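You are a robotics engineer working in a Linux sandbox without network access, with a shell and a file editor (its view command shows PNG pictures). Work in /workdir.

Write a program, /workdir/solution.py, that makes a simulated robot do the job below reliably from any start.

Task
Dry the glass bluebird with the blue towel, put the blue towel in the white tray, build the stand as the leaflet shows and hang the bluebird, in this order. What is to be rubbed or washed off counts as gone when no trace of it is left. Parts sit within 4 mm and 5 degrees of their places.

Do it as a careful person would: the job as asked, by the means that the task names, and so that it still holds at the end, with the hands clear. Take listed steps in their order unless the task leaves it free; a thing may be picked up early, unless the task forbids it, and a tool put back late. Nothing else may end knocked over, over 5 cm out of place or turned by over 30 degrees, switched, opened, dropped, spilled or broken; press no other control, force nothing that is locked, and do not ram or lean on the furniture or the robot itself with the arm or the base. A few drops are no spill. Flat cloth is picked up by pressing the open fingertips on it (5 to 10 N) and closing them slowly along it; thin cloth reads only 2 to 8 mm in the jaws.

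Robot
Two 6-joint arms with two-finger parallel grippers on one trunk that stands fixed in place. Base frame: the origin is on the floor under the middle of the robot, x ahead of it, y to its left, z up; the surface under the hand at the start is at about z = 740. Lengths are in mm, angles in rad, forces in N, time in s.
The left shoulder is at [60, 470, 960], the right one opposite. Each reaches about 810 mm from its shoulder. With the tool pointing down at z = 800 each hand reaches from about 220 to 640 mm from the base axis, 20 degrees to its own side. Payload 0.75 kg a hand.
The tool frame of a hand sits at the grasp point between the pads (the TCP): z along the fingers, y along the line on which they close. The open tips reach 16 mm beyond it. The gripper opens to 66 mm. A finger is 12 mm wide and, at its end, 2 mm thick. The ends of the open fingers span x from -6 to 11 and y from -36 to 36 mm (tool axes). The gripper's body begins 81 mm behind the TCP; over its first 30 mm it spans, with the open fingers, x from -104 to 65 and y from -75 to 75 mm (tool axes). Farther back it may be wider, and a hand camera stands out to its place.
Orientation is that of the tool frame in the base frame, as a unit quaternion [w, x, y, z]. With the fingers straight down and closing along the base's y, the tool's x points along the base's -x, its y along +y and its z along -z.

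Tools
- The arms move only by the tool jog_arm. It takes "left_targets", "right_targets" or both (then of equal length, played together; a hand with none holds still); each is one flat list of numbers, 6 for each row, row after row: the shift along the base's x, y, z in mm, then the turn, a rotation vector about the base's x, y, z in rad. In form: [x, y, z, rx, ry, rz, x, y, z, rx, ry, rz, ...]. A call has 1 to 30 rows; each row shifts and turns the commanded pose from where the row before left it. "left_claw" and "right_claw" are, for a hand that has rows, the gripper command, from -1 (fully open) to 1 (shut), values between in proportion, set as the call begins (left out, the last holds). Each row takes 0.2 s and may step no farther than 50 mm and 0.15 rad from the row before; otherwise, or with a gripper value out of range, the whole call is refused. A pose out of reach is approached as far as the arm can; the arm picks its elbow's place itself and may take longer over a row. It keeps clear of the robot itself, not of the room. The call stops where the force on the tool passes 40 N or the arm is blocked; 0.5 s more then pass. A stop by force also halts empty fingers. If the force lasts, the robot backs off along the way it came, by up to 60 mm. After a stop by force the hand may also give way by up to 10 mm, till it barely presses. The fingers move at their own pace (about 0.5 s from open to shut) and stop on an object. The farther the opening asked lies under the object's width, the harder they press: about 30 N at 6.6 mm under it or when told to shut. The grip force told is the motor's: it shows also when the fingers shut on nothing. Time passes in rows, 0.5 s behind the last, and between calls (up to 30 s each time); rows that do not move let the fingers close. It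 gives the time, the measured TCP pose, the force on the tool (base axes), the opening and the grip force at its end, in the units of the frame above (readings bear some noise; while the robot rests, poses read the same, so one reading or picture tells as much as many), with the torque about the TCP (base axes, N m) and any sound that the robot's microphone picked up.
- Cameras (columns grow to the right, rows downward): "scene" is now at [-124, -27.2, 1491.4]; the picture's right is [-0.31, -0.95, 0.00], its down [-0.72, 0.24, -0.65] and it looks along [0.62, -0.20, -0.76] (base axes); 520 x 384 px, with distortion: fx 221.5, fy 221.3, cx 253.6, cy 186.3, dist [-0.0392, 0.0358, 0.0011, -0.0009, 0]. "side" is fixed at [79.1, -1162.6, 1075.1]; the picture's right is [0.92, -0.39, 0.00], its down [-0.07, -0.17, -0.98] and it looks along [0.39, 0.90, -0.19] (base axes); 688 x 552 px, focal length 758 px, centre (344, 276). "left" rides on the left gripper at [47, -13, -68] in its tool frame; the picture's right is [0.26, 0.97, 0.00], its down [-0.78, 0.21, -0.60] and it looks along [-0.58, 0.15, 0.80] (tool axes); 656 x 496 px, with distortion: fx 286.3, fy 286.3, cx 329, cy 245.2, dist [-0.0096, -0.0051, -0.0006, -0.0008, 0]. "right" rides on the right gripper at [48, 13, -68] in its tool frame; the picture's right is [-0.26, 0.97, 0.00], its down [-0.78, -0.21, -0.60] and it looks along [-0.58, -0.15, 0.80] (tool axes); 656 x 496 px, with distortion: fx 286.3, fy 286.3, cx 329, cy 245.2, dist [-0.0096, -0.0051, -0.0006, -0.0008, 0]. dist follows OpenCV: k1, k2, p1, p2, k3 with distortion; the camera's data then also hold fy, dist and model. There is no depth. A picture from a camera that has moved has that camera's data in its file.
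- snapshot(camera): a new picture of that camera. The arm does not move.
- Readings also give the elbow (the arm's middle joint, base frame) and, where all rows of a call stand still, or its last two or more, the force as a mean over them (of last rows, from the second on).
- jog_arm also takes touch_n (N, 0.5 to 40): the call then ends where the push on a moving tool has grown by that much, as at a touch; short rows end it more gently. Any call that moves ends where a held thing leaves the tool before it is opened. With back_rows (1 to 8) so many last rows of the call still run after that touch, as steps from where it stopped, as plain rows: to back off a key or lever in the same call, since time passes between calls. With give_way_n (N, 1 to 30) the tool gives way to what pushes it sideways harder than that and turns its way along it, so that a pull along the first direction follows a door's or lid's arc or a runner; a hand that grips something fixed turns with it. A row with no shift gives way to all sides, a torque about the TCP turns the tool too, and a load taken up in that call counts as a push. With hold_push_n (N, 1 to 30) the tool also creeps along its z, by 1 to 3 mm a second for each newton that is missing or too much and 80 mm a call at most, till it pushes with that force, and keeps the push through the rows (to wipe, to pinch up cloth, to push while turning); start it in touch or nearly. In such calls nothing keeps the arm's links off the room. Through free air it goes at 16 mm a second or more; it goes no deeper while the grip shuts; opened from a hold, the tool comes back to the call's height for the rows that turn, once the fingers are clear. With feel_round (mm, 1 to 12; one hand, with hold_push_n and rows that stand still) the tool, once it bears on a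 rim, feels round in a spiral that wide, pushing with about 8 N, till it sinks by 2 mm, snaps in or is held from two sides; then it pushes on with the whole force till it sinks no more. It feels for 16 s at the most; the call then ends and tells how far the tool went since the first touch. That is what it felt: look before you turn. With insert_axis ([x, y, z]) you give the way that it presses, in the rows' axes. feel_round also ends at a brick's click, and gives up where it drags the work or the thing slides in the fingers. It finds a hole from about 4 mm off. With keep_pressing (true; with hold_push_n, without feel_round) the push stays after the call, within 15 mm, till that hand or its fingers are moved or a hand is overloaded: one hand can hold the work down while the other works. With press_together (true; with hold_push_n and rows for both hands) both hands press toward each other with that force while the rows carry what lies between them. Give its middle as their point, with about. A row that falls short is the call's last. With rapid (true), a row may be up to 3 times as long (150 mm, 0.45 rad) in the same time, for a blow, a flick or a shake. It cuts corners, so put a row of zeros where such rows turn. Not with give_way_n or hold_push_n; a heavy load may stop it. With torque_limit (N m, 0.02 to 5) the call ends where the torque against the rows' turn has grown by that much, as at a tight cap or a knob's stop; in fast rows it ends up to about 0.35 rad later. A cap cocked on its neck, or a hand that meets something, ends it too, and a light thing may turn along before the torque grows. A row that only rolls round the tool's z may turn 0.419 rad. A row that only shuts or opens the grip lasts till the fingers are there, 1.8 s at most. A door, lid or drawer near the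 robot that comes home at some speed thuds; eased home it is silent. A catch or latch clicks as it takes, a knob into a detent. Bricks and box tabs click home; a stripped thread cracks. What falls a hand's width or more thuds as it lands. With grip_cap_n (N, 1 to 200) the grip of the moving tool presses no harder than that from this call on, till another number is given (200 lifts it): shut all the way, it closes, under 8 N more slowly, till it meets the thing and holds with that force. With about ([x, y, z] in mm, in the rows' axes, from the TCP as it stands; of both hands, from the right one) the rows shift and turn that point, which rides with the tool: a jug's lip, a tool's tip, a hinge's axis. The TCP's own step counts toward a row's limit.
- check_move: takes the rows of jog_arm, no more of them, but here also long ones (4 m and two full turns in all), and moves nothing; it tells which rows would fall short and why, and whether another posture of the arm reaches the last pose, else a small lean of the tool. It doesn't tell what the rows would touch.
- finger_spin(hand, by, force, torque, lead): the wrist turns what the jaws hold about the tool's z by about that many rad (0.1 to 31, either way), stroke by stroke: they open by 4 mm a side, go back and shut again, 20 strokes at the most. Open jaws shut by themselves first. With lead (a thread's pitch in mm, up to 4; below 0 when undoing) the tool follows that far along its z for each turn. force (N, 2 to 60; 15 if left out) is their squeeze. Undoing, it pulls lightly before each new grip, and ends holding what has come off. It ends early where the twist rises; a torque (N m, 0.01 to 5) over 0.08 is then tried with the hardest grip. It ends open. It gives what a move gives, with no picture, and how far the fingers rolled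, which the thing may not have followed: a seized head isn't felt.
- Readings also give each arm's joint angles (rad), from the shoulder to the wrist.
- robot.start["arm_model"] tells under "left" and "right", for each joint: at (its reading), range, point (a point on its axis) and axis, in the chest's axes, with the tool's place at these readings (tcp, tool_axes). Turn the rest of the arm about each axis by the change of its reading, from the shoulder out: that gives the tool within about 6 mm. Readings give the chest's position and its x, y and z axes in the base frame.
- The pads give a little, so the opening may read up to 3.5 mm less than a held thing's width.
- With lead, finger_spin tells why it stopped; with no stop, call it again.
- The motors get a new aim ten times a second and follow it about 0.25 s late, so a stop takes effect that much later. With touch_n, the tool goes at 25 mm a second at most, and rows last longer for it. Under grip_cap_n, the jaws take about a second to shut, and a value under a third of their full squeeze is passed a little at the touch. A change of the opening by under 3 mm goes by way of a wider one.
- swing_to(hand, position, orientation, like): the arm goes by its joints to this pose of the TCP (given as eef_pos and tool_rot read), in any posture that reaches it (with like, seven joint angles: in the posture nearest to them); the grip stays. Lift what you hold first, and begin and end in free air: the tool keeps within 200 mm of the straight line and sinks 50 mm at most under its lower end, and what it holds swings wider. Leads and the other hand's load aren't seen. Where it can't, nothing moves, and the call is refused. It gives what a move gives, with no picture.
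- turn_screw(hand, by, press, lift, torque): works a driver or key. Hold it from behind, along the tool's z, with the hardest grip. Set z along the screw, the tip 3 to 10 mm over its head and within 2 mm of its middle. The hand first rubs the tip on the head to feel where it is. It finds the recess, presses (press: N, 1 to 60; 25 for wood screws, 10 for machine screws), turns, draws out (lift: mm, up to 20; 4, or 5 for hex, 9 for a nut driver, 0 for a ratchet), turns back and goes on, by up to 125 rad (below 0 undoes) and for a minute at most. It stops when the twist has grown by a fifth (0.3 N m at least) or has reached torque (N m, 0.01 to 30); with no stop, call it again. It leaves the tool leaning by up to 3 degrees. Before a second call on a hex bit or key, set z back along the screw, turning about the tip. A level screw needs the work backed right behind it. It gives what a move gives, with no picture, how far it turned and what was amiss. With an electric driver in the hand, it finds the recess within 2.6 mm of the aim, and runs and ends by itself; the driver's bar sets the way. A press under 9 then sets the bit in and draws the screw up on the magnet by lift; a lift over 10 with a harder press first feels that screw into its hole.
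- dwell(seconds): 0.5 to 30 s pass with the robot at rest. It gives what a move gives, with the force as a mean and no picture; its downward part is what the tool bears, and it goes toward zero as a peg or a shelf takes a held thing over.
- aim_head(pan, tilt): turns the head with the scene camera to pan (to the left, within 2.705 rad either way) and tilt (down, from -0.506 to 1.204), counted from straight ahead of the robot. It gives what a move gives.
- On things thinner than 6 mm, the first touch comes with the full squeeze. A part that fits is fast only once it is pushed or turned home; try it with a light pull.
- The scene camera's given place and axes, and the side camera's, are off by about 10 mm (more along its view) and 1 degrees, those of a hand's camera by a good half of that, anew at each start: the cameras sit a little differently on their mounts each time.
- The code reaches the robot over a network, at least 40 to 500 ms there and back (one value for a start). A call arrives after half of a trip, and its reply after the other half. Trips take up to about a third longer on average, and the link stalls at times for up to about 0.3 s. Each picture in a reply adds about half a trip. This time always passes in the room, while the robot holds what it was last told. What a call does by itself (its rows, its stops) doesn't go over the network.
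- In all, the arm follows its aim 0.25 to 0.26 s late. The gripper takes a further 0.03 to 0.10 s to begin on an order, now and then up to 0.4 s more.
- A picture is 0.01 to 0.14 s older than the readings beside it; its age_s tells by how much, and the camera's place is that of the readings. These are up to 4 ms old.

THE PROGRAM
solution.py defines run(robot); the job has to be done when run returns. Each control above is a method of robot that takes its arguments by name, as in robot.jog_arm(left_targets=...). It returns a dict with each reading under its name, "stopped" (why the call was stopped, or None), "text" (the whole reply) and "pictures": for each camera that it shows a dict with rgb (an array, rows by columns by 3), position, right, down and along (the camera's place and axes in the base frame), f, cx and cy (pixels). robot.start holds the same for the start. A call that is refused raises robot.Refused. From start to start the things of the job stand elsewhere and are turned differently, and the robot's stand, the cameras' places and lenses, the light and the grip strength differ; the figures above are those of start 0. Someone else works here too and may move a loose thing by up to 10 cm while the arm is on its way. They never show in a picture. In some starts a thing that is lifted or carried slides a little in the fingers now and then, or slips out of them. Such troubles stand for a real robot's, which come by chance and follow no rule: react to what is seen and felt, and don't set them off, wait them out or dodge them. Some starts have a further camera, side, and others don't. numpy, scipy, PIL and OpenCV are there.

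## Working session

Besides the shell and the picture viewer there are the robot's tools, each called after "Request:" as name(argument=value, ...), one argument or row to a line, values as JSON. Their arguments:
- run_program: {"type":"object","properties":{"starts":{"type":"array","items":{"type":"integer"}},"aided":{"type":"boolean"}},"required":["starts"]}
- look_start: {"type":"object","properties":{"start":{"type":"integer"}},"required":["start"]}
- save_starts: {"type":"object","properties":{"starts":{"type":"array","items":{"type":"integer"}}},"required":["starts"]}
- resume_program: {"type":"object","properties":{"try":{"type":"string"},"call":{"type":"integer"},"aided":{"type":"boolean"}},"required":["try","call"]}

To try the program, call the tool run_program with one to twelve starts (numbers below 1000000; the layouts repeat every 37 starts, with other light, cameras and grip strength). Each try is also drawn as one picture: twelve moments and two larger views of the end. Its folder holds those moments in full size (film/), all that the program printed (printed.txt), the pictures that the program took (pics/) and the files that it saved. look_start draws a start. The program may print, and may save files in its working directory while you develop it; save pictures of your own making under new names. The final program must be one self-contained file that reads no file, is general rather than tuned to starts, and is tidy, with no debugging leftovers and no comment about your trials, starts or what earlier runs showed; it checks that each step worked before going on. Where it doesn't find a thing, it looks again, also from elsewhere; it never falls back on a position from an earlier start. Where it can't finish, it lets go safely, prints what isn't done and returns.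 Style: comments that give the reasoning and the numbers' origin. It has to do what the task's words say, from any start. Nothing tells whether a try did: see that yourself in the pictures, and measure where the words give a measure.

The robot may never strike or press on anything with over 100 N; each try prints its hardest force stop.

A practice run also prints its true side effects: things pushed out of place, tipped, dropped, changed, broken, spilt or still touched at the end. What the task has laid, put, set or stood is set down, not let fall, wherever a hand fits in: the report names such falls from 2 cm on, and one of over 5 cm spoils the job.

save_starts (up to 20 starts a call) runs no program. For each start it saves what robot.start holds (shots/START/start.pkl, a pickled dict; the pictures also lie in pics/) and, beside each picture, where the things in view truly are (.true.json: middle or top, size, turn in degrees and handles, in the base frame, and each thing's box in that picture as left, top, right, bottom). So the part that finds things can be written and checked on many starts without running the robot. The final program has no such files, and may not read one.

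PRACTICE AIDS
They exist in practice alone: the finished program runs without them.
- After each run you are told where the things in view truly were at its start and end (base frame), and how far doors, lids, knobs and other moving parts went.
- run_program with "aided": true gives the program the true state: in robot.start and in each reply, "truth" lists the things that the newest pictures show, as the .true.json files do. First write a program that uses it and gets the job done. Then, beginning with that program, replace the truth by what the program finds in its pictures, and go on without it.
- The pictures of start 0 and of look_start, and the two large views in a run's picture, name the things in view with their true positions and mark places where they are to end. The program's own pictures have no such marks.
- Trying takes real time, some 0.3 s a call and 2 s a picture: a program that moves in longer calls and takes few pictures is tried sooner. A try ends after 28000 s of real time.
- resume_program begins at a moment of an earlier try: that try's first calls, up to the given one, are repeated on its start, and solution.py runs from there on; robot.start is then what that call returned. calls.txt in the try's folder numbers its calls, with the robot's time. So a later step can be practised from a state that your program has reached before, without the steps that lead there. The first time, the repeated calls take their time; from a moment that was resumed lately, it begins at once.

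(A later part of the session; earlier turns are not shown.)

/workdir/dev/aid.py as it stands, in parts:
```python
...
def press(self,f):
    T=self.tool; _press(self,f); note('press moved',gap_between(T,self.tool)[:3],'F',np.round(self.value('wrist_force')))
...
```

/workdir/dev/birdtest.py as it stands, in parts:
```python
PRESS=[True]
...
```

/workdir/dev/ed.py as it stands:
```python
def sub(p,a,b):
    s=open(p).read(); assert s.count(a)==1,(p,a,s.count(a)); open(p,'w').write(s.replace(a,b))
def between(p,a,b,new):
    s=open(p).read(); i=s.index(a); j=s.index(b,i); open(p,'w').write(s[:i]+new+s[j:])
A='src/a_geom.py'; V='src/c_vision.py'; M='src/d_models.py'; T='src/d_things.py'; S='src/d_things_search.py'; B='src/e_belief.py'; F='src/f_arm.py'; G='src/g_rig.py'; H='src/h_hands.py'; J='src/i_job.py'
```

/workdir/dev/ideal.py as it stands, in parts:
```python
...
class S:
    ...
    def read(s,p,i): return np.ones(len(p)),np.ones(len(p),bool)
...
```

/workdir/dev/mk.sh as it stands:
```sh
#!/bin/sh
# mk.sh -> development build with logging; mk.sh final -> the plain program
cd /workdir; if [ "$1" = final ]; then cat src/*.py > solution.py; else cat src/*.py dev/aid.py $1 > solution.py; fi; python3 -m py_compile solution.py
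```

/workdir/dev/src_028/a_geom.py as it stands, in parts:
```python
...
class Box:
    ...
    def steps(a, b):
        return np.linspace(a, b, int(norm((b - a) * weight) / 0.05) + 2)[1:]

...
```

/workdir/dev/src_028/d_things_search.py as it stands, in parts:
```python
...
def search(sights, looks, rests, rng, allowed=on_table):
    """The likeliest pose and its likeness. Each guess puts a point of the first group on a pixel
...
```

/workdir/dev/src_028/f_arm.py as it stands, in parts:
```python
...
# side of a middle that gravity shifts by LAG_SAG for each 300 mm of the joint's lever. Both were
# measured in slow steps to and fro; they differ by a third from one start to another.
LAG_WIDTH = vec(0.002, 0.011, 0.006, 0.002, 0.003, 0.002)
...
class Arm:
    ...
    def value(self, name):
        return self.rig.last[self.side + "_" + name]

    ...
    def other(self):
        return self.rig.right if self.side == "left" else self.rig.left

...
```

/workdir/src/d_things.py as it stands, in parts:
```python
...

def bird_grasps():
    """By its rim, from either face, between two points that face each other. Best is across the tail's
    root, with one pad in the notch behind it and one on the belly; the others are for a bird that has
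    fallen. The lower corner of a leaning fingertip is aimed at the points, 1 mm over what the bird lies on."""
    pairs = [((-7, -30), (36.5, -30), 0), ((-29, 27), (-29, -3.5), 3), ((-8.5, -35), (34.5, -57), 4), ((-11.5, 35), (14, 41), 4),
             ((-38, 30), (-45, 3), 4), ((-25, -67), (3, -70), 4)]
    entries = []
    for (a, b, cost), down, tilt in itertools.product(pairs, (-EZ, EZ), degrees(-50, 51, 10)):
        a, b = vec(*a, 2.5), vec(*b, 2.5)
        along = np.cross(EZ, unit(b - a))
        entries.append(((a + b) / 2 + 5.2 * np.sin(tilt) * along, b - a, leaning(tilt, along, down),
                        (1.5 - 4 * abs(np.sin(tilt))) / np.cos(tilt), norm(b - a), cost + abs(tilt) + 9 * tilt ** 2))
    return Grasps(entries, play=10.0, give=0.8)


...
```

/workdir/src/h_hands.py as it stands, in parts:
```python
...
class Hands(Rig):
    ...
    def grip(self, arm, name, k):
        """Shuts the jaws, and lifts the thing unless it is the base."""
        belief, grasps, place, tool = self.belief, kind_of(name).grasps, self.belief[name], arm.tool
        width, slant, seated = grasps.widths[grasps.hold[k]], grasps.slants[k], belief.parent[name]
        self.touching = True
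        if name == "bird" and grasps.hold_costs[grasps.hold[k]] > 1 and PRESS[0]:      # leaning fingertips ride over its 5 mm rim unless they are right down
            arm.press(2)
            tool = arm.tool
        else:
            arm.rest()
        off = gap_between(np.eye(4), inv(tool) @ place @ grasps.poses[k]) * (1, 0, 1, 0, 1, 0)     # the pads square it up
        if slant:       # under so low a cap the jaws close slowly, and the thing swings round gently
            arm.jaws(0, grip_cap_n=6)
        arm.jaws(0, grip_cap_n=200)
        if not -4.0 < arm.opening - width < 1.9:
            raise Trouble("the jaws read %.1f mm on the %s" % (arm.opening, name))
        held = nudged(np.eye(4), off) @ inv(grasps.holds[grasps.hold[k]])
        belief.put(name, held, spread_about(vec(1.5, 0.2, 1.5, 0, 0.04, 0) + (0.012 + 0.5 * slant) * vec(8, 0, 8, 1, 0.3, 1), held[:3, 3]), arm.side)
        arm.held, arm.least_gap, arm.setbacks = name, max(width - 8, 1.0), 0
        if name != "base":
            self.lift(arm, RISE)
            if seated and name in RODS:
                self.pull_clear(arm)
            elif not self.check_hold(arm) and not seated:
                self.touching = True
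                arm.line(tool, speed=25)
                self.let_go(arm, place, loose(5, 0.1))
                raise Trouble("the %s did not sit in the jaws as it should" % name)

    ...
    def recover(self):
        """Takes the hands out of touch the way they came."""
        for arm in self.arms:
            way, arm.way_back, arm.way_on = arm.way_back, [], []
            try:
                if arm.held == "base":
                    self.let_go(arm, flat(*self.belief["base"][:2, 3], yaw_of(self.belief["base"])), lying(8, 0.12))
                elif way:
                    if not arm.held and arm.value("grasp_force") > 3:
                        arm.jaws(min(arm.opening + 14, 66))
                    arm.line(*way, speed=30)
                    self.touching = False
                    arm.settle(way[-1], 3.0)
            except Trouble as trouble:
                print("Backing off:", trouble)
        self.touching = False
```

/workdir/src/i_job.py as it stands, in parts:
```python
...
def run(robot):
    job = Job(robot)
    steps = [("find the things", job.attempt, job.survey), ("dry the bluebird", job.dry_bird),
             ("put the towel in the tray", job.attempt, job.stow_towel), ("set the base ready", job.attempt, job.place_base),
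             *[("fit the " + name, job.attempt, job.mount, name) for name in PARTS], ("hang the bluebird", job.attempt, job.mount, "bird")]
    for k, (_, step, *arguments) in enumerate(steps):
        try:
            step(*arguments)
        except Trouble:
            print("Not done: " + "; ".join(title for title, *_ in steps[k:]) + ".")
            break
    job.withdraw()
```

View /workdir/dev/m.png

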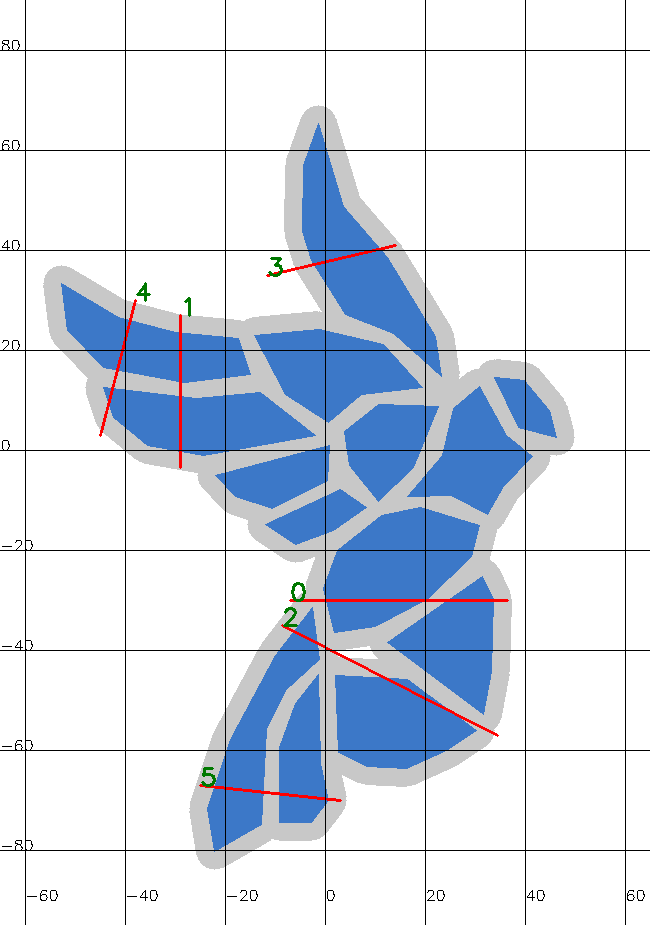

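```bash
cd /workdir && python3 - <<'EOF'
exec(open('dev/ed.py').read())
between(T,'def bird_grasps():','    entries = []','''def bird_grasps():
    """By its rim, from either face, between two points that face each other. Best is across the tail's
    root, with one pad in the notch behind it and one on the belly. The others are for a bird that has
    fallen; held by a wing, far from its middle, it sags. The lower corner of a leaning fingertip is
    aimed at the points, 1 mm over what the bird lies on."""
    pairs = [((-7, -30), (36.5, -30), 0), ((-8.5, -35), (34.5, -57), 2.5), ((-29, 27), (-29, -3.5), 4.5), ((-12.3, 34.8), (14.8, 41.2), 7)]
''')
sub(H,'''        if name == "bird" and grasps.hold_costs[grasps.hold[k]] > 1 and PRESS[0]:      # leaning fingertips ride over its 5 mm rim unless they are right down
            arm.press(2)
''','''        if name == "bird" and grasps.hold_costs[grasps.hold[k]] > 1:
            arm.press(2)        # in any but its best holds the fingertips ride over the 5 mm rim unless they are right down
''')
EOF
sh dev/mk.sh && cat dev/ideal.py | head -60
```

```text
# the whole program on an ideal robot with no vision: tests planning only. usage: ideal.py LAYOUTS...  (trace in dev/ideal/L.txt)
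exec(open('/workdir/dev/sim.py').read())
import traceback
LAG_WIDTH[:]=0; LAG_SAG[:]=0; LAG_LOCAL[:]=1e-6; ARM_ERROR[:]=0
class Ideal(FakeRobot):
    def __init__(s):
        super().__init__(); s.now={k:v for k,v in s.start.items() if k!='pictures'}; s.width=0; s.T={}
        for h in SHOULDER: s.place(h,HOME[h])
        s.start={**s.now,'pictures':s.start['pictures']}
        s.mount={h:inv(read_pose(pickle.load(open('/workdir/shots/0/start.pkl','rb')),h))@View(s.start['pictures'][h]).told for h in SHOULDER}
        s.start['pictures']={h:s.snapshot(h)['pictures'][h] for h in SHOULDER}
    def place(s,h,T):
        s.T[h]=T; x,y,z,w=Rotation.from_matrix(T[:3,:3]).as_quat(); s.now[h+'_eef_pos']=T[:3,3]; s.now[h+'_tool_rot']=[w,x,y,z]
    def jog_arm(s,**a):
        for h in SHOULDER:
            for r in np.reshape(a.get(h+'_targets',[]),(-1,6)):
                assert norm(r[:3])<=50 and norm(r[3:])<=.15
                s.place(h,nudged(s.T[h],r)); s.now['clock']+=.2
            if h+'_claw' in a: s.now[h+'_finger_gap']=max(33*(1-a[h+'_claw']),s.width if a[h+'_claw']==1 else 0)
        s.now['clock']+=.8
        return {**s.now,'stopped':None,'text':''}
    def snapshot(s,camera):
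        C=s.T[camera]@s.mount[camera]; s.now['clock']+=.5
        return {'pictures':{camera:{**s.start['pictures'][camera],'position':C[:3,3],'right':C[:3,0],'down':C[:3,1],'along':C[:3,2]}}}
FakeRobot=Ideal
src=open('/workdir/dev/aid.py').read()
Arm.look=lambda self: (self.rig.robot.now.update(clock=self.rig.robot.now['clock']+.5),type('V',(),dict(name=self.side+' camera',camera=self.belief[self.side+' camera']))())[1]
Job.survey=lambda s:None
def _find(s,views,name,whole=True): s.note(name); s.cloth=at(s.belief['towel'],grid((-20,20),(-20,20),0)); return True
Job.find=Job.spot=_find; Job.match=lambda *a:True; Job.check_hold=lambda *a:True; Job.keep=lambda s,v:(setattr(v,'number',1e9),v)[1]
Job.wet_panes=lambda s:0; Job.edge_fit=lambda *a:type('F',(),dict(count=0,share=0,logs=[]))()
Belief.between=lambda s,*a:np.eye(3)*.1
_take=Job.take
def take(s,arm,name,k):
    G=kind_of(name).grasps; s.robot.width=G.widths[G.hold[k]]; _take(s,arm,name,k)
Job.take=take
class S:
    view=type('V',(),dict(colours={'blue':0}))
    def read(s,p,i): return np.ones(len(p)),np.ones(len(p),bool)
Job.sights=lambda *a:[S()]
_l=Arm.line
def l(s,*p,**k): _l(s,*[shifted(T,4*EZ) if s.held=='bird' and s.rig.touching and T[2,3]<s.tool[2,3]-10 else T for T in p],**k)
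Arm.line=l
_view=Job.view
def view(s,arm,*a,**k):
    v=_view(s,arm,*a,**k)
    if v is None: note('NO VIEW',arm.side)
    elif TAG[-1]=='line_up':
        d=v.camera[:3,3]-a[0].mean(0); note('watch from %.0f az %.0f el %.0f'%(norm(d),np.degrees(np.arctan2(d[1],d[0])),np.degrees(np.arcsin(d[2]/norm(d)))))
    return v
Job.view=view
_look0=Arm.look; _line0=Arm.line
exec(src); Arm.look=_look0; Arm.line=_line0
os.makedirs('/workdir/dev/ideal',exist_ok=True)
_Job=Job
for s in map(int,sys.argv[1:]):
    Job=_Job; job=make(s); TRACE.clear(); RIG[:]=[job]; CALLS.clear(); TAG[:]=['']; t0=time.time(); Job=lambda r:job
    print('== layout',s,flush=True)
    try: _run(None)
    except Exception: traceback.print_exc()
```

```bash
cd /workdir && (export OMP_NUM_THREADS=1; timeout 570 python3 dev/ideal.py 11 16 28 > /tmp/i1.txt 2>&1 & timeout 570 python3 dev/ideal.py 7 14 27 > /tmp/i2.txt 2>&1; wait); cat /tmp/i1.txt /tmp/i2.txt | cut -c1-200; for l in 11 28; do awk '/mount bird/{f=1} f' dev/ideal/$l.txt | grep "watch\|choose\|NO VIEW"; done
```

```text
== layout 11
   clock 555 cpu 35 takes Ltowel Rtowel Rfirst Rsecond Rbar Rhook Lhook Lbird stand (479,89;-99)
== layout 16
   clock 572 cpu 34 takes Ltowel Rtowel Lbase Rfirst Rsecond Lbar Rhook Lbird stand (420,26;160)
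== layout 28
   clock 574 cpu 33 takes Ltowel Rtowel Rbase Rfirst Rsecond Rbar Rhook Lbird stand (545,-12;-99)
== layout 7
   clock 569 cpu 49 takes Ltowel Rtowel Rbase Rfirst Rsecond Rbar Rhook Rhook Lbird stand (485,-63;-106)
== layout 14
   clock 536 cpu 37 takes Ltowel Rtowel Rbase Rfirst Rsecond Rbar Rhook Lbird stand (411,-109;-130)
== layout 27
   clock 525 cpu 36 takes Ltowel Rtowel Rbase Rfirst Rsecond Rbar Rhook Lbird stand (496,-38;-111)
  490   0   choose bird <2.99,L,18> at [ 14.8 -24.8  16.8] way [ 0.  -0.2 -1. ] close [-1.  0.  0.] slant 0.00
  525   0     watch from 172 az -138 el 40
  527   0     watch from 174 az -154 el 35
  508   0   choose bird <2.48,L,22> at [ 14.8 -26.5  17. ] way [ 0.  0. -1.] close [-1.  0.  0.] slant 0.00
  543   0     watch from 172 az -140 el 35
  547   0     watch from 172 az -144 el 39
```

```bash
cd /workdir && python3 - <<'EOF'
exec(open('dev/ed.py').read())
s=open(A).read()
open(A,'w').write('''"""Dries the glass bluebird, puts the towel in the tray, builds the stand and hangs the bluebird.

The arms' readings are off by millimetres and degrees, far more than the parts' joints allow. So all
is done by the hands' cameras: outline models of the things are fitted to their pictures, which also
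calibrates the arms, and while one hand fits a part the other watches the joint from near by. Each
step checks its result; after a trouble the hands back off, look again and begin that step anew.
"""
'''+s)
sub(F,"they differ by a third from one start to another.","they may be off by a third, and are learnt on the way.")
sub(H,'''                    if not arm.held and arm.value("grasp_force") > 3:
''','''                    if not arm.held and (arm.value("grasp_force") > 3 or arm.opening < 10):     # a fold of cloth gives no force
''')
sub(J,'''            except Trouble as trouble:
                print("Trouble:", trouble)
''','''            except (Trouble, np.linalg.LinAlgError) as trouble:
                print("Trouble:", trouble)
''')
sub(J,'''        except Trouble:
            print("Not done: " + "; ".join(title for title, *_ in steps[k:]) + ".")
''','''        except Exception as reason:     # whatever it was, nothing may stay in the hands
            print("Not done: %s (%s)." % ("; ".join(title for title, *_ in steps[k:]), reason))
''')
EOF
sh dev/mk.sh; (export OMP_NUM_THREADS=1; nohup python3 dev/ideal.py $(seq 0 2 36) > /tmp/i1.txt 2>&1 & nohup python3 dev/ideal.py $(seq 1 2 36) > /tmp/i2.txt 2>&1 &) ; cat src/*.py > /tmp/final.py; python3 - <<'EOF'
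import ast,re,collections
s=open('/tmp/final.py').read(); t=ast.parse(s)
words=collections.Counter(re.findall(r'[A-Za-z_]\w*',re.sub(r'#.*','',s)))
defs=set()
for n in ast.walk(t):
    if isinstance(n,(ast.FunctionDef,ast.ClassDef)): defs.add(n.name)
    if isinstance(n,ast.Name) and isinstance(n.ctx,ast.Store): defs.add(n.id)
    if isinstance(n,ast.Attribute) and isinstance(n.ctx,ast.Store): defs.add(n.attr)
print('once only:',[d for d in defs if words[d]==1])
for f in ast.walk(t):
    if isinstance(f,ast.FunctionDef):
        st={n.id for n in ast.walk(f) if isinstance(n,ast.Name) and isinstance(n.ctx,ast.Store)}|{a.arg for a in f.args.args}
        ld={n.id for n in ast.walk(f) if isinstance(n,ast.Name) and isinstance(n.ctx,ast.Load)}
        u=st-ld-{'_','self'}
        if u: print(f.name,u)
L=s.split('\n'); print(len(L),'lines; >140:',sum(len(l)>140 for l in L),'>150:',sum(len(l)>150 for l in L),'max',max(map(len,L)))
for i,l in enumerate(L):
    if re.search(r'\b(trial|tries|run|runs|debug|earlier|start|starts)\b',l.split('#',1)[1] if '#' in l else (l if '"""' in l else '')): print(i,l.strip()[:170])
EOF
grep -n "\.parts\|\.matched" src/*.py dev/aid.py | cut -c1-160
```

```text
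once only: ['__getitem__', 'measure']
blocks {'eye'}
drag {'cost'}
2777 lines; >140: 30 >150: 8 max 157
137 # Arm kinematics. The link lengths and joint ranges are those of robot.start["arm_model"].
1026 """Points all over the largest light blue patch. One that runs out of sight has no known middle
1971 self.failed = {name: np.zeros(len(kind_of(name).grasps.holds)) for name in ("towel", "base", *SEATS)}    # tries, for each hold
2374 """For each start (x, y, yaw) a random way to drag the base by one socket: straight, round and
2462 """Points along the outlines of all that the base could run into."""
src/e_belief.py:162:        self.count = self.matched = 0
src/e_belief.py:163:        self.share, self.surprise, self.score, self.parts = 0.0, 0.0, -1e9, {}
src/e_belief.py:204:            self.parts[name] = np.add(self.parts.get(name, 0), (good, len(miss)))
src/e_belief.py:205:        self.matched, self.count = np.sum(list(self.parts.values()), 0)
src/e_belief.py:206:        self.share = self.matched / self.count
src/e_belief.py:207:        self.score = self.matched - 0.5 * (self.count - self.matched) - 0.3 * self.surprise
```

```bash
cd /workdir; cat /tmp/i1.txt | tail -60; echo ------; cat /tmp/i2.txt | tail -60; ps aux | grep ideal | head
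```

```text
== layout 0
------
== layout 1
agent    13560  0.0  0.0   4320  2624 ?        S    09:23   0:00 grep ideal
```

```bash
cd /workdir; wc -l src/*.py; grep -n "def measure" -A25 src/e_belief.py; grep -n "\.measure(" src/*.py dev/aid.py; grep -n "def drag" -A40 src/i_job.py; grep -n "matched\|\.parts" src/*.py dev/aid.py; awk 'length>150 {print FILENAME": "FNR": "length}' src/*.py
```

```text
   322 src/a_geom.py
   266 src/c_vision.py
    92 src/d_models.py
   206 src/d_things.py
   175 src/d_things_search.py
   216 src/e_belief.py
   281 src/f_arm.py
   391 src/g_rig.py
   392 src/h_hands.py
   435 src/i_job.py
  2776 total
115:    def measure(self, H, miss, spread):
116-        """Takes in that H @ (change of the state) should be miss."""
117-        H = np.atleast_2d(H)
118-        gain = self.P @ H.T @ np.linalg.inv(H @ self.P @ H.T + np.diag(np.square(np.atleast_1d(spread))))
119-        self.value = self.changed(gain @ np.atleast_1d(miss))
120-        self.P -= gain @ H @ self.P
121-        self.P = (self.P + self.P.T) / 2
122-
123-    def fit(self, views, names, blockers=(), tries=1, rng=None, found=None):
124-        """Fits the named things' outlines to the views, from the present guess (or from where a
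125-        search has found the first thing) and from tries - 1 draws about it. Returns the best Fit;
126-        nothing changes until it is accepted."""
127-        pairs = [(view, k) for view in views for k in range(len(names))]
128-        H = np.vstack([self.relative(names[k], view.name) for view, k in pairs])
129-        first, P, best = np.zeros(len(self.P)), self.P, None
130-        if found is not None:
131-            gain = P @ H[:6].T @ np.linalg.inv(H[:6] @ P @ H[:6].T + np.diag(FOUND_SPREAD ** 2))
132-            first, P = gain @ gap_between(self[names[0]], found), P - gain @ H[:6] @ P
133-        for attempt in range(tries):
134-            start = first
135-            if attempt:
136-                w, v = np.linalg.eigh(P)
137-                start = first + 1.2 * v @ (np.sqrt(np.maximum(w, 0)) * rng.normal(size=len(w)))
138-            fit = Fit(self, pairs, list(names) + list(blockers), H, start, H @ P @ H.T)
139-            if best is None or fit.score > best.score:
140-                best = fit
33:def drags(starts, rng):
34-    """For each start (x, y, yaw) a random way to drag the base by one socket: straight, round and
35-    straight again. It is too heavy to lift, and turns about its far end like a trailer; 30 mm or
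36-    more of pull for each radian let the grip follow that. Returns the ends held and the ways."""
37-    n = len(starts)
38-    end, angle = rng.choice((-1, 1), n), rng.uniform(-2.2, 2.2, (n, 1))
39-    first, then, radius = (rng.uniform(low, 130, (n, 1)).clip(least) for low, least in ((-130, 0), (0, 0), (-50, 30)))
40-    angle *= rng.random((n, 1)) ** 0.4
41-    pulls = np.hstack([np.tile(part, count) / count for part, count in ((first, 6), (radius * np.abs(angle), 20), (then, 6))])
42-    yaws = starts[:, 2:] + angle * ramp(np.arange(33), 6, 26)
43-    ahead = end[:, None, None] * np.stack([np.cos(yaws), np.sin(yaws)], -1)
44-    tails = np.cumsum(np.concatenate([starts[:, None, :2] - 100 * ahead[:, :1], pulls[..., None] * ahead[:, 1:]], 1), 1)
45-    return end, np.concatenate([tails + 100 * ahead, yaws[..., None]], -1)
46-
47-
48-def socket_distance(states, end, side):
49-    """From a shoulder, seen from above."""
50-    sockets = states[..., :2] + SOCKET_X * np.asarray(end)[..., None] * np.stack([np.cos(states[..., 2]), np.sin(states[..., 2])], -1)
51-    return np.linalg.norm(sockets - SHOULDER[side][:2], axis=-1)
52-
53-
54-def planar(states):
55-    return pose(np.concatenate([states[..., :2], np.full(states.shape[:-1] + (1,), TABLE)], -1), about(2, states[..., 2]))
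56-
57-
58-class Job(Hands):
59-    site = np.eye(4)        # where the base has been set ready
60-
61-    def tray_goals(self):
62-        """The towel's long side goes along the tray's."""
63-        return Goals([self.belief["tray"] @ pose((0, 0, 8), about(2, a)) for a in (-np.pi / 2, np.pi / 2)])
64-
65-    def wipe(self, depth):
66-        belief = self.belief
67-        self.free_hands()
68-        if "towel" not in self.lost:        # a fallen towel may hide the bird
69-            self.locate("bird")
70-            if belief["bird"][2, 2] < 0.99:     # it has been tipped
71-                self.set_down(*self.fetch("bird", Goals([shifted(belief["block"], BLOCK_TOP * EZ)])))
72-        tour = at(belief["bird"], WIPE_TOUR * (1, 1, 0) + (TOUCH_HEIGHT - 4) * EZ)
73-        far = tour[np.linalg.norm(tour - SHOULDER["left"], axis=1).argmax()]
--
149:    def drag_grasp(self, end, way):
150-        """The cost, arm and grasp for one drag."""
151-        grasps, options = KINDS["base"].grasps, []
152-        which = np.flatnonzero(grasps.poses[:, 0, 3] * end > 0)
153-        for arm in self.arms:
154-            cost = grasps.costs[which] + 2 * self.failed["base"][grasps.hold[which]]
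155-            worst = self.strains(arm, "base", planar(way[[0, -1]]), grasps.poses[which]).max(0)
156-            able = np.isfinite(worst)
157-            worst[able] = np.maximum(worst[able], arm.strain(planar(way[4:-1:4])[:, None] @ grasps.poses[which[able]], 35, ("base",)).max(0, initial=0))
158-            options.append(((cost + worst).min(), arm, which[(cost + worst).argmin()]))
159-        return min(options, key=lambda option: option[0])
160-
161:    def drag_plans(self):
162-        """Random plans of up to three drags that keep clear of things and within 700 mm of a shoulder,
163-        each as (cost, ends held, ways). They are grouped by where they lead, the cheapest first."""
164-        start, cells = vec(*self.belief["base"][:2, 3], yaw_of(self.belief["base"])), {}
165-        points = self.footprints()
166-        points = points[np.linalg.norm(points - start[:2], axis=1) < 380]
167-        least = min(12.0, self.slab_gaps(start[None, None], points)[0, 0] - 1)
168-        level = [(0.0, [], [])]
169-        for _ in range(3):
170-            parents = [level[k] for k in self.rng.integers(len(level), size=2000)]
171-            ends, ways = drags(np.array([ways[-1][-1] if ways else start for _, _, ways in parents]), self.rng)
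172-            gaps = self.slab_gaps(ways, points)
173-            far = np.min([np.maximum.accumulate(socket_distance(ways, ends[:, None], side), 1) for side in SHOULDER], 0)
174-            counts = np.logical_and.accumulate((gaps > least) & (far < 700), 1).sum(1)
175-            for (cost, before, earlier), end, way, gap, reach, count in zip(parents, ends, ways, gaps, far, counts):
176-                for n in range(count, 4, -4):
177-                    length = np.linalg.norm(np.diff(way[:n] * (1, 1, 100), axis=0), axis=1).sum()
178-                    own = 1.5 + length / 300 + 15 / (gap[3:n].min().clip(0) + 5) + 15 / (gap[n - 1].clip(0) + 5) + 2 * ramp(reach[n - 1], 590, 700)
179-                    if length > 20:
180-                        cell = tuple(np.round(vec(*way[n - 1, :2], wrap(way[n - 1, 2])) / (25, 25, 0.2)))
181-                        cells.setdefault(cell, []).append((cost + own, before + [end], earlier + [way[:n]]))
182-            cells = {cell: sorted(plans, key=lambda plan: plan[0])[:4] for cell, plans in cells.items()}
183-            level = [plans[0] for plans in cells.values()] or level
184-        return list(cells.values())
185-
186-    def plan_base(self, picks, limit):
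187-        """The cheapest plan that ends in a place fit for building; None if none comes under the limit."""
188-        groups = self.drag_plans() if limit > 5 else []
189-        if not groups:
190-            return None
191-        # The whole cost takes long to reckon, so the places are first sorted by what asks most of them:
192-        # hanging the bird, and the right arm's reach to the farther socket.
193-        states = np.array([plans[0][2][-1][-1] for plans in groups])
194-        hung = planar(states) @ goals_of("bird", np.eye(4)).poses[0]
195-        with self.without("base"):
196-            hanging = [(self.strains(arm, "bird", hung, KINDS["bird"].grasps.holds[cheap]) + cost[cheap]).min(1)
197-                       for arm, (cost, _) in picks["bird"].items() for cheap in [np.argsort(cost)[:14]]]
198-        reaching = np.maximum(*[socket_distance(states, end, "right") for end in (-1, 1)])
199-        rank = [plans[0][0] for plans in groups] + np.min(hanging, 0) + np.maximum(reaching - 560, 0) / 15
200-        best, reckoned = None, 0
201-        for k in np.argsort(rank)[:min(200, np.isfinite(rank).sum())]:
--
223:    def drag(self, end, way):
224-        cost, arm, k = self.drag_grasp(end, way)
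225-        self.take(arm, "base", k)
226-        way = way[np.r_[True, np.any(np.diff(way, axis=0) != 0, axis=1)]]
227-        arm.line(*(planar(way[1:]) @ KINDS["base"].grasps.poses[k]), speed=70)
228-        self.recover()
229-
230-    def set_aside(self, name, stand, keep_off=()):
231-        """Moves a loose part out of the way, to where it can later be taken for its place."""
232-        with self.reserving([*stand_up_to(name, stand), *keep_off]):
233-            stations = self.stations(name, goals_of(name, stand))
234-        self.set_down(*self.fetch(name, stations))
235-
236-    def place_base(self):
237-        """The bird has to come from the name plate's side, so the base is turned and pulled to where
238-        the arms can work on it. After each drag it is looked at and the rest planned anew."""
239-        for _ in range(7):
240-            self.locate("base")
241-            picks = {name: self.part_picks(name) for name in ("bird", *PARTS)}
242-            here = self.build_cost(self.belief["base"], picks)
243-            plan = self.plan_base(picks, here - 1)
244-            loose_parts = [name for name in ("hook", "bar") if norm(self.belief[name][:3, 3] - self.belief["base"][:3, 3]) < 330]
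245-            with self.without(*loose_parts):
246-                cleared = self.plan_base(picks, (plan[0] if plan else here) - 2 * RELAY) if loose_parts else None
247-            if (plan or cleared) and any(arm.held for arm in self.arms):
248-                self.free_hands()
249-                continue
250-            if cleared:
251-                swept = np.vstack(cleared[2])
252-                in_way = [name for name in loose_parts if self.slab_gaps(swept[None], self.footprints(*set(self.things()) - {name})).min() < 25]
253-                for name in in_way:
254-                    self.set_aside(name, planar(swept[-1]), [("base", T @ pose((0, y, 0))) for T in planar(swept[::4]) for y in (-20, 20)])
255-                plan = cleared
256-            if plan is None:
257-                if np.isfinite(here):
258-                    self.site = self.belief["base"]
259-                    return
260-                raise Trouble("no place to build the stand was found")
261-            self.drag(plan[1][0], plan[2][0])
262-        raise Trouble("the base did not come to a place fit for building")
263-
src/e_belief.py:162:        self.count = self.matched = 0
src/e_belief.py:163:        self.share, self.surprise, self.score, self.parts = 0.0, 0.0, -1e9, {}
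src/e_belief.py:204:            self.parts[name] = np.add(self.parts.get(name, 0), (good, len(miss)))
src/e_belief.py:205:        self.matched, self.count = np.sum(list(self.parts.values()), 0)
src/e_belief.py:206:        self.share = self.matched / self.count
src/e_belief.py:207:        self.score = self.matched - 0.5 * (self.count - self.matched) - 0.3 * self.surprise
src/d_things.py: 61: 151
src/d_things.py: 67: 153
src/d_things.py: 99: 155
src/d_things.py: 172: 152
src/d_things.py: 201: 157
src/g_rig.py: 84: 153
src/i_job.py: 24: 152
src/i_job.py: 157: 152
```

```bash
cd /workdir; sed -n 95,216p src/e_belief.py; for p in "d_things 61" "d_things 67" "d_things 99" "d_things 172" "d_things 201" "g_rig 84" "i_job 24" "i_job 157"; do set -- $p; echo "--- $1 $2"; sed -n "$(( $2 - 1 )),$(( $2 + 1 ))p" src/$1.py; done; cat dev/ed.py; cat dev/mk.sh
```

```text
            J[:, self.slot[name]] = np.eye(6)
        else:
            outer = self[self.parent[name]]
            J = carried_to(self.jacobian(self.parent[name]), self[name][:3, 3] - outer[:3, 3])
            J[:, self.slot[name]] += np.kron(np.eye(2), outer[:3, :3])
        return J

    def relative(self, name, other):
        """How name is nudged as seen from other."""
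        return self.jacobian(name) - carried_to(self.jacobian(other), self[name][:3, 3] - self[other][:3, 3])

    def between(self, name, point, other):
        """The covariance (base axes) of a point of one thing as seen from another."""
        J = carried_to(self.relative(name, other), self[name][:3, :3] @ point)[:3]
        return J @ self.P @ J.T

    def changed(self, step):
        return {name: nudged(v, step[self.slot[name]]) if v.ndim == 2 else v + step[self.slot[name]]
                for name, v in self.value.items()}

    def measure(self, H, miss, spread):
        """Takes in that H @ (change of the state) should be miss."""
        H = np.atleast_2d(H)
        gain = self.P @ H.T @ np.linalg.inv(H @ self.P @ H.T + np.diag(np.square(np.atleast_1d(spread))))
        self.value = self.changed(gain @ np.atleast_1d(miss))
        self.P -= gain @ H @ self.P
        self.P = (self.P + self.P.T) / 2

    def fit(self, views, names, blockers=(), tries=1, rng=None, found=None):
        """Fits the named things' outlines to the views, from the present guess (or from where a
        search has found the first thing) and from tries - 1 draws about it. Returns the best Fit;
        nothing changes until it is accepted."""
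        pairs = [(view, k) for view in views for k in range(len(names))]
        H = np.vstack([self.relative(names[k], view.name) for view, k in pairs])
        first, P, best = np.zeros(len(self.P)), self.P, None
        if found is not None:
            gain = P @ H[:6].T @ np.linalg.inv(H[:6] @ P @ H[:6].T + np.diag(FOUND_SPREAD ** 2))
            first, P = gain @ gap_between(self[names[0]], found), P - gain @ H[:6] @ P
        for attempt in range(tries):
            start = first
            if attempt:
                w, v = np.linalg.eigh(P)
                start = first + 1.2 * v @ (np.sqrt(np.maximum(w, 0)) * rng.normal(size=len(w)))
            fit = Fit(self, pairs, list(names) + list(blockers), H, start, H @ P @ H.T)
            if best is None or fit.score > best.score:
                best = fit
            if best.share > 0.9 and best.surprise < 12:
                break
        return best

    def state(self):
        return dict(self.value), dict(self.slot), dict(self.parent), self.P.copy()

    def restore(self, state):
        self.value, self.slot, self.parent, self.P = dict(state[0]), dict(state[1]), dict(state[2]), state[3].copy()

    def accept(self, fit):
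        self.value = self.changed(fit.step)
        self.P -= fit.gain @ fit.H @ self.P
        self.P = (self.P + self.P.T) / 2


class Fit:
    """An iterated Kalman update on edge points, sought within an ever smaller reach."""

    def __init__(self, belief, pairs, names, H, step, doubt):
        self.H, self.step, self.gain = H, step, np.zeros(H.T.shape)
        self.count = self.matched = 0
        self.share, self.surprise, self.score, self.parts = 0.0, 0.0, -1e9, {}
        PH = belief.P @ H.T
        S, size = H @ PH, len(H)
        reach = None
        while True:
            value = belief.changed(self.step)
            things = [(kind_of(n).edges, belief.frame(n, value)) for n in names]
            seen = []
            for i, (view, k) in enumerate(pairs):
                camera, T = belief.frame(view.name, value), things[k][1]
                rows = visible_outline(view, camera, things, k)
                if len(rows) > 3:
                    seen.append((slice(6 * i, 6 * i + 6), view, camera, T, rows, names[k]))
            if not seen:
                return
            if reach is None:           # begin as wide as the outline may be off
                wide = [np.sqrt(np.mean(np.sum((G @ doubt[s, s]) * G, 1))) for s, view, camera, T, rows, _ in seen
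                        for G in [self.slopes(view, camera, T, rows, n) for n in np.eye(2)]]
                reach = float(np.clip(3 * max(wide), 4, 24))
            terms = []
            for s, view, camera, T, rows, name in seen:
                edge, normal, strength = find_edges(view, camera, T, rows, reach)
                miss = ((edge - view.pixel(at(T, rows[:, :3]), camera)) * normal).sum(1)
                terms.append((s, self.slopes(view, camera, T, rows, normal), miss, np.clip(strength / 0.04 - 0.25, 0, 1), name))
            now = after = H @ self.step
            for scale in (1.0, 0.5, 0.3, 0.25):
                N, pull = np.zeros((size, size)), np.zeros(size)
                for s, G, miss, trust, _ in terms:
                    w = trust / (1 + ((miss - G @ (after - now)[s]) / (scale * reach)) ** 2) ** 2 / (0.3 + 0.25 * reach) ** 2
                    GW = (G - w @ G / (w.sum() + BLOOM ** -2)).T * w       # a bloom of the whole outline tells nothing
                    soften = np.linalg.inv(np.eye(6) + GW @ G * FIT_FLOOR ** 2)
                    N[s, s], pull[s] = soften @ GW @ G, soften @ GW @ (miss + G @ now[s])
                damp = np.linalg.inv(np.eye(size) + N @ S)
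                after = S @ damp @ pull
            self.step, self.gain = PH @ damp @ pull, PH @ damp @ N
            if reach == 2:
                break
            reach = max(2, reach * 0.72)
        self.surprise = float(after @ damp @ pull)       # chi-square of the change
        for s, G, miss, trust, name in terms:
            good = int(((trust > 0.3) & (np.abs(miss - G @ (after - now)[s]) < 1.4)).sum())
            self.parts[name] = np.add(self.parts.get(name, 0), (good, len(miss)))
        self.matched, self.count = np.sum(list(self.parts.values()), 0)
        self.share = self.matched / self.count
        self.score = self.matched - 0.5 * (self.count - self.matched) - 0.3 * self.surprise

    @staticmethod
    def slopes(view, camera, T, rows, normal):
        """Pixels along the normals for each nudge of the thing."""
        points = at(T, rows[:, :3])
        here = view.pixel(points, camera)
        g = np.stack([((view.pixel(points + 0.05 * e, camera) - here) * normal).sum(1) for e in np.eye(3)], 1) / 0.05
        return np.hstack([g, np.cross(points - T[:3, 3], g)])

--- d_things 61
    deep = [(110, tilt, 10, 0) for tilt in degrees(45, 106, 15)]
    shallow = [(z, tilt, 3.5 - 5.5 * abs(np.cos(tilt)), 1.5 + ((z - 100) / 22) ** 2) for z in (35, 70, 100, 130, 165) for tilt in degrees(30, 151, 20)]
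    return Grasps([(z * EZ, heading(a + np.pi / 2), leaning(tilt, heading(a)), depth, 9.5, 0.4 * abs(tilt - 1.3) + cost)
--- d_things 67
def bar_grasps():
    return Grasps([(vec(x, 0, 0), np.cross(down, EX), leaning(tilt, EX, down), 4.5 - 1.5 * abs(tilt), 15.6, 0.5 * abs(tilt) + abs(x) / 60 + abs(down[1]))
                   for tilt in degrees(-60, 61, 12) for x in (-80, -40, 0, 40, 80) for down in (EZ, -EZ, EY, -EY)], SLANTS, give=5.0)
--- d_things 99
    """The slab is too wide for the jaws, so the base is held by a socket; the tips stay 2.5 mm off the slab."""
    return Grasps([(vec(x, 0, 29), heading(a + np.pi / 2), leaning(tilt, heading(a)), (6 - 5 * np.sin(tilt)) / np.cos(tilt), 2 * SOCKET_RADIUS, 0.5 * tilt)
                   for x in (-SOCKET_X, SOCKET_X) for a in degrees(0, 360, 15) for tilt in degrees(0, 46, 15)])
--- d_things 172
    "upright": Kind(ROD, [Box((-4.5, -4.5, z), (4.5, 4.5, z + ROD_LENGTH / 2)) for z in (0, ROD_LENGTH / 2)], rod_grasps(),
                    [pose((-ROD_LENGTH / 2, 0, 4.7), about(1, np.pi / 2))], about(2, degrees(0, 360, 15)), [pose((0, 0, ROD_LENGTH), about(0, np.pi))]),
    "holder": Kind(HOLDER, [Box((-19, -16, 0), (126, 16, HOLDER_TOP))]),
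--- d_things 201
         "hook": (pose((0, 0, BAR_HALF)), vec(0.3, 0.3, 0.5, 0.03, 0.03, 0.05), "bar"),
         "bird": (pose(WIRE[2] - RING_DROP * EZ, about(0, np.pi / 2)) @ pose(-RING), spread_about(vec(1.5, 1.5, 1, 0.08, 0.08, 0.2), -RING[1] * EZ), "hook")}
STORED = {rod: (pose((x, 0, HOLDER_FLOOR)), vec(0.7, 0.7, 0.3, 0.012, 0.012, 0.001), "holder") for rod, x in zip(RODS, HOLDER_HOLES[::-1])}
--- g_rig 84
        before = self.room
        self.room = {**before, **{(len(before), k, j): box.moved(T) for k, (name, T) in enumerate(placed) for j, box in enumerate(kind_of(name).solids)}}
        try:
--- i_job 24
    swings = list(itertools.product((0, -0.2, 0.2), (0, 0.17), (np.eye(4), FACE_DOWN)))
    return Goals([stand @ PARTS["hook"] @ pose(WIRE[2], about(2, yaw) @ about(0, np.pi / 2 - lean)) @ pose(-RING) @ face for yaw, lean, face in swings],
                 [15 * abs(yaw) + 4 * lean + 3 * (face is FACE_DOWN) for yaw, lean, face in swings], stand[:3, :3] @ (RING_WAY[0] - WIRE[2]))
--- i_job 157
            able = np.isfinite(worst)
            worst[able] = np.maximum(worst[able], arm.strain(planar(way[4:-1:4])[:, None] @ grasps.poses[which[able]], 35, ("base",)).max(0, initial=0))
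            options.append(((cost + worst).min(), arm, which[(cost + worst).argmin()]))
def sub(p,a,b):
    s=open(p).read(); assert s.count(a)==1,(p,a,s.count(a)); open(p,'w').write(s.replace(a,b))
def between(p,a,b,new):
    s=open(p).read(); i=s.index(a); j=s.index(b,i); open(p,'w').write(s[:i]+new+s[j:])
A='src/a_geom.py'; V='src/c_vision.py'; M='src/d_models.py'; T='src/d_things.py'; S='src/d_things_search.py'; B='src/e_belief.py'; F='src/f_arm.py'; G='src/g_rig.py'; H='src/h_hands.py'; J='src/i_job.py'
#!/bin/sh
# mk.sh -> development build with logging; mk.sh final -> the plain program
cd /workdir; if [ "$1" = final ]; then cat src/*.py > solution.py; else cat src/*.py dev/aid.py $1 > solution.py; fi; python3 -m py_compile solution.py
```

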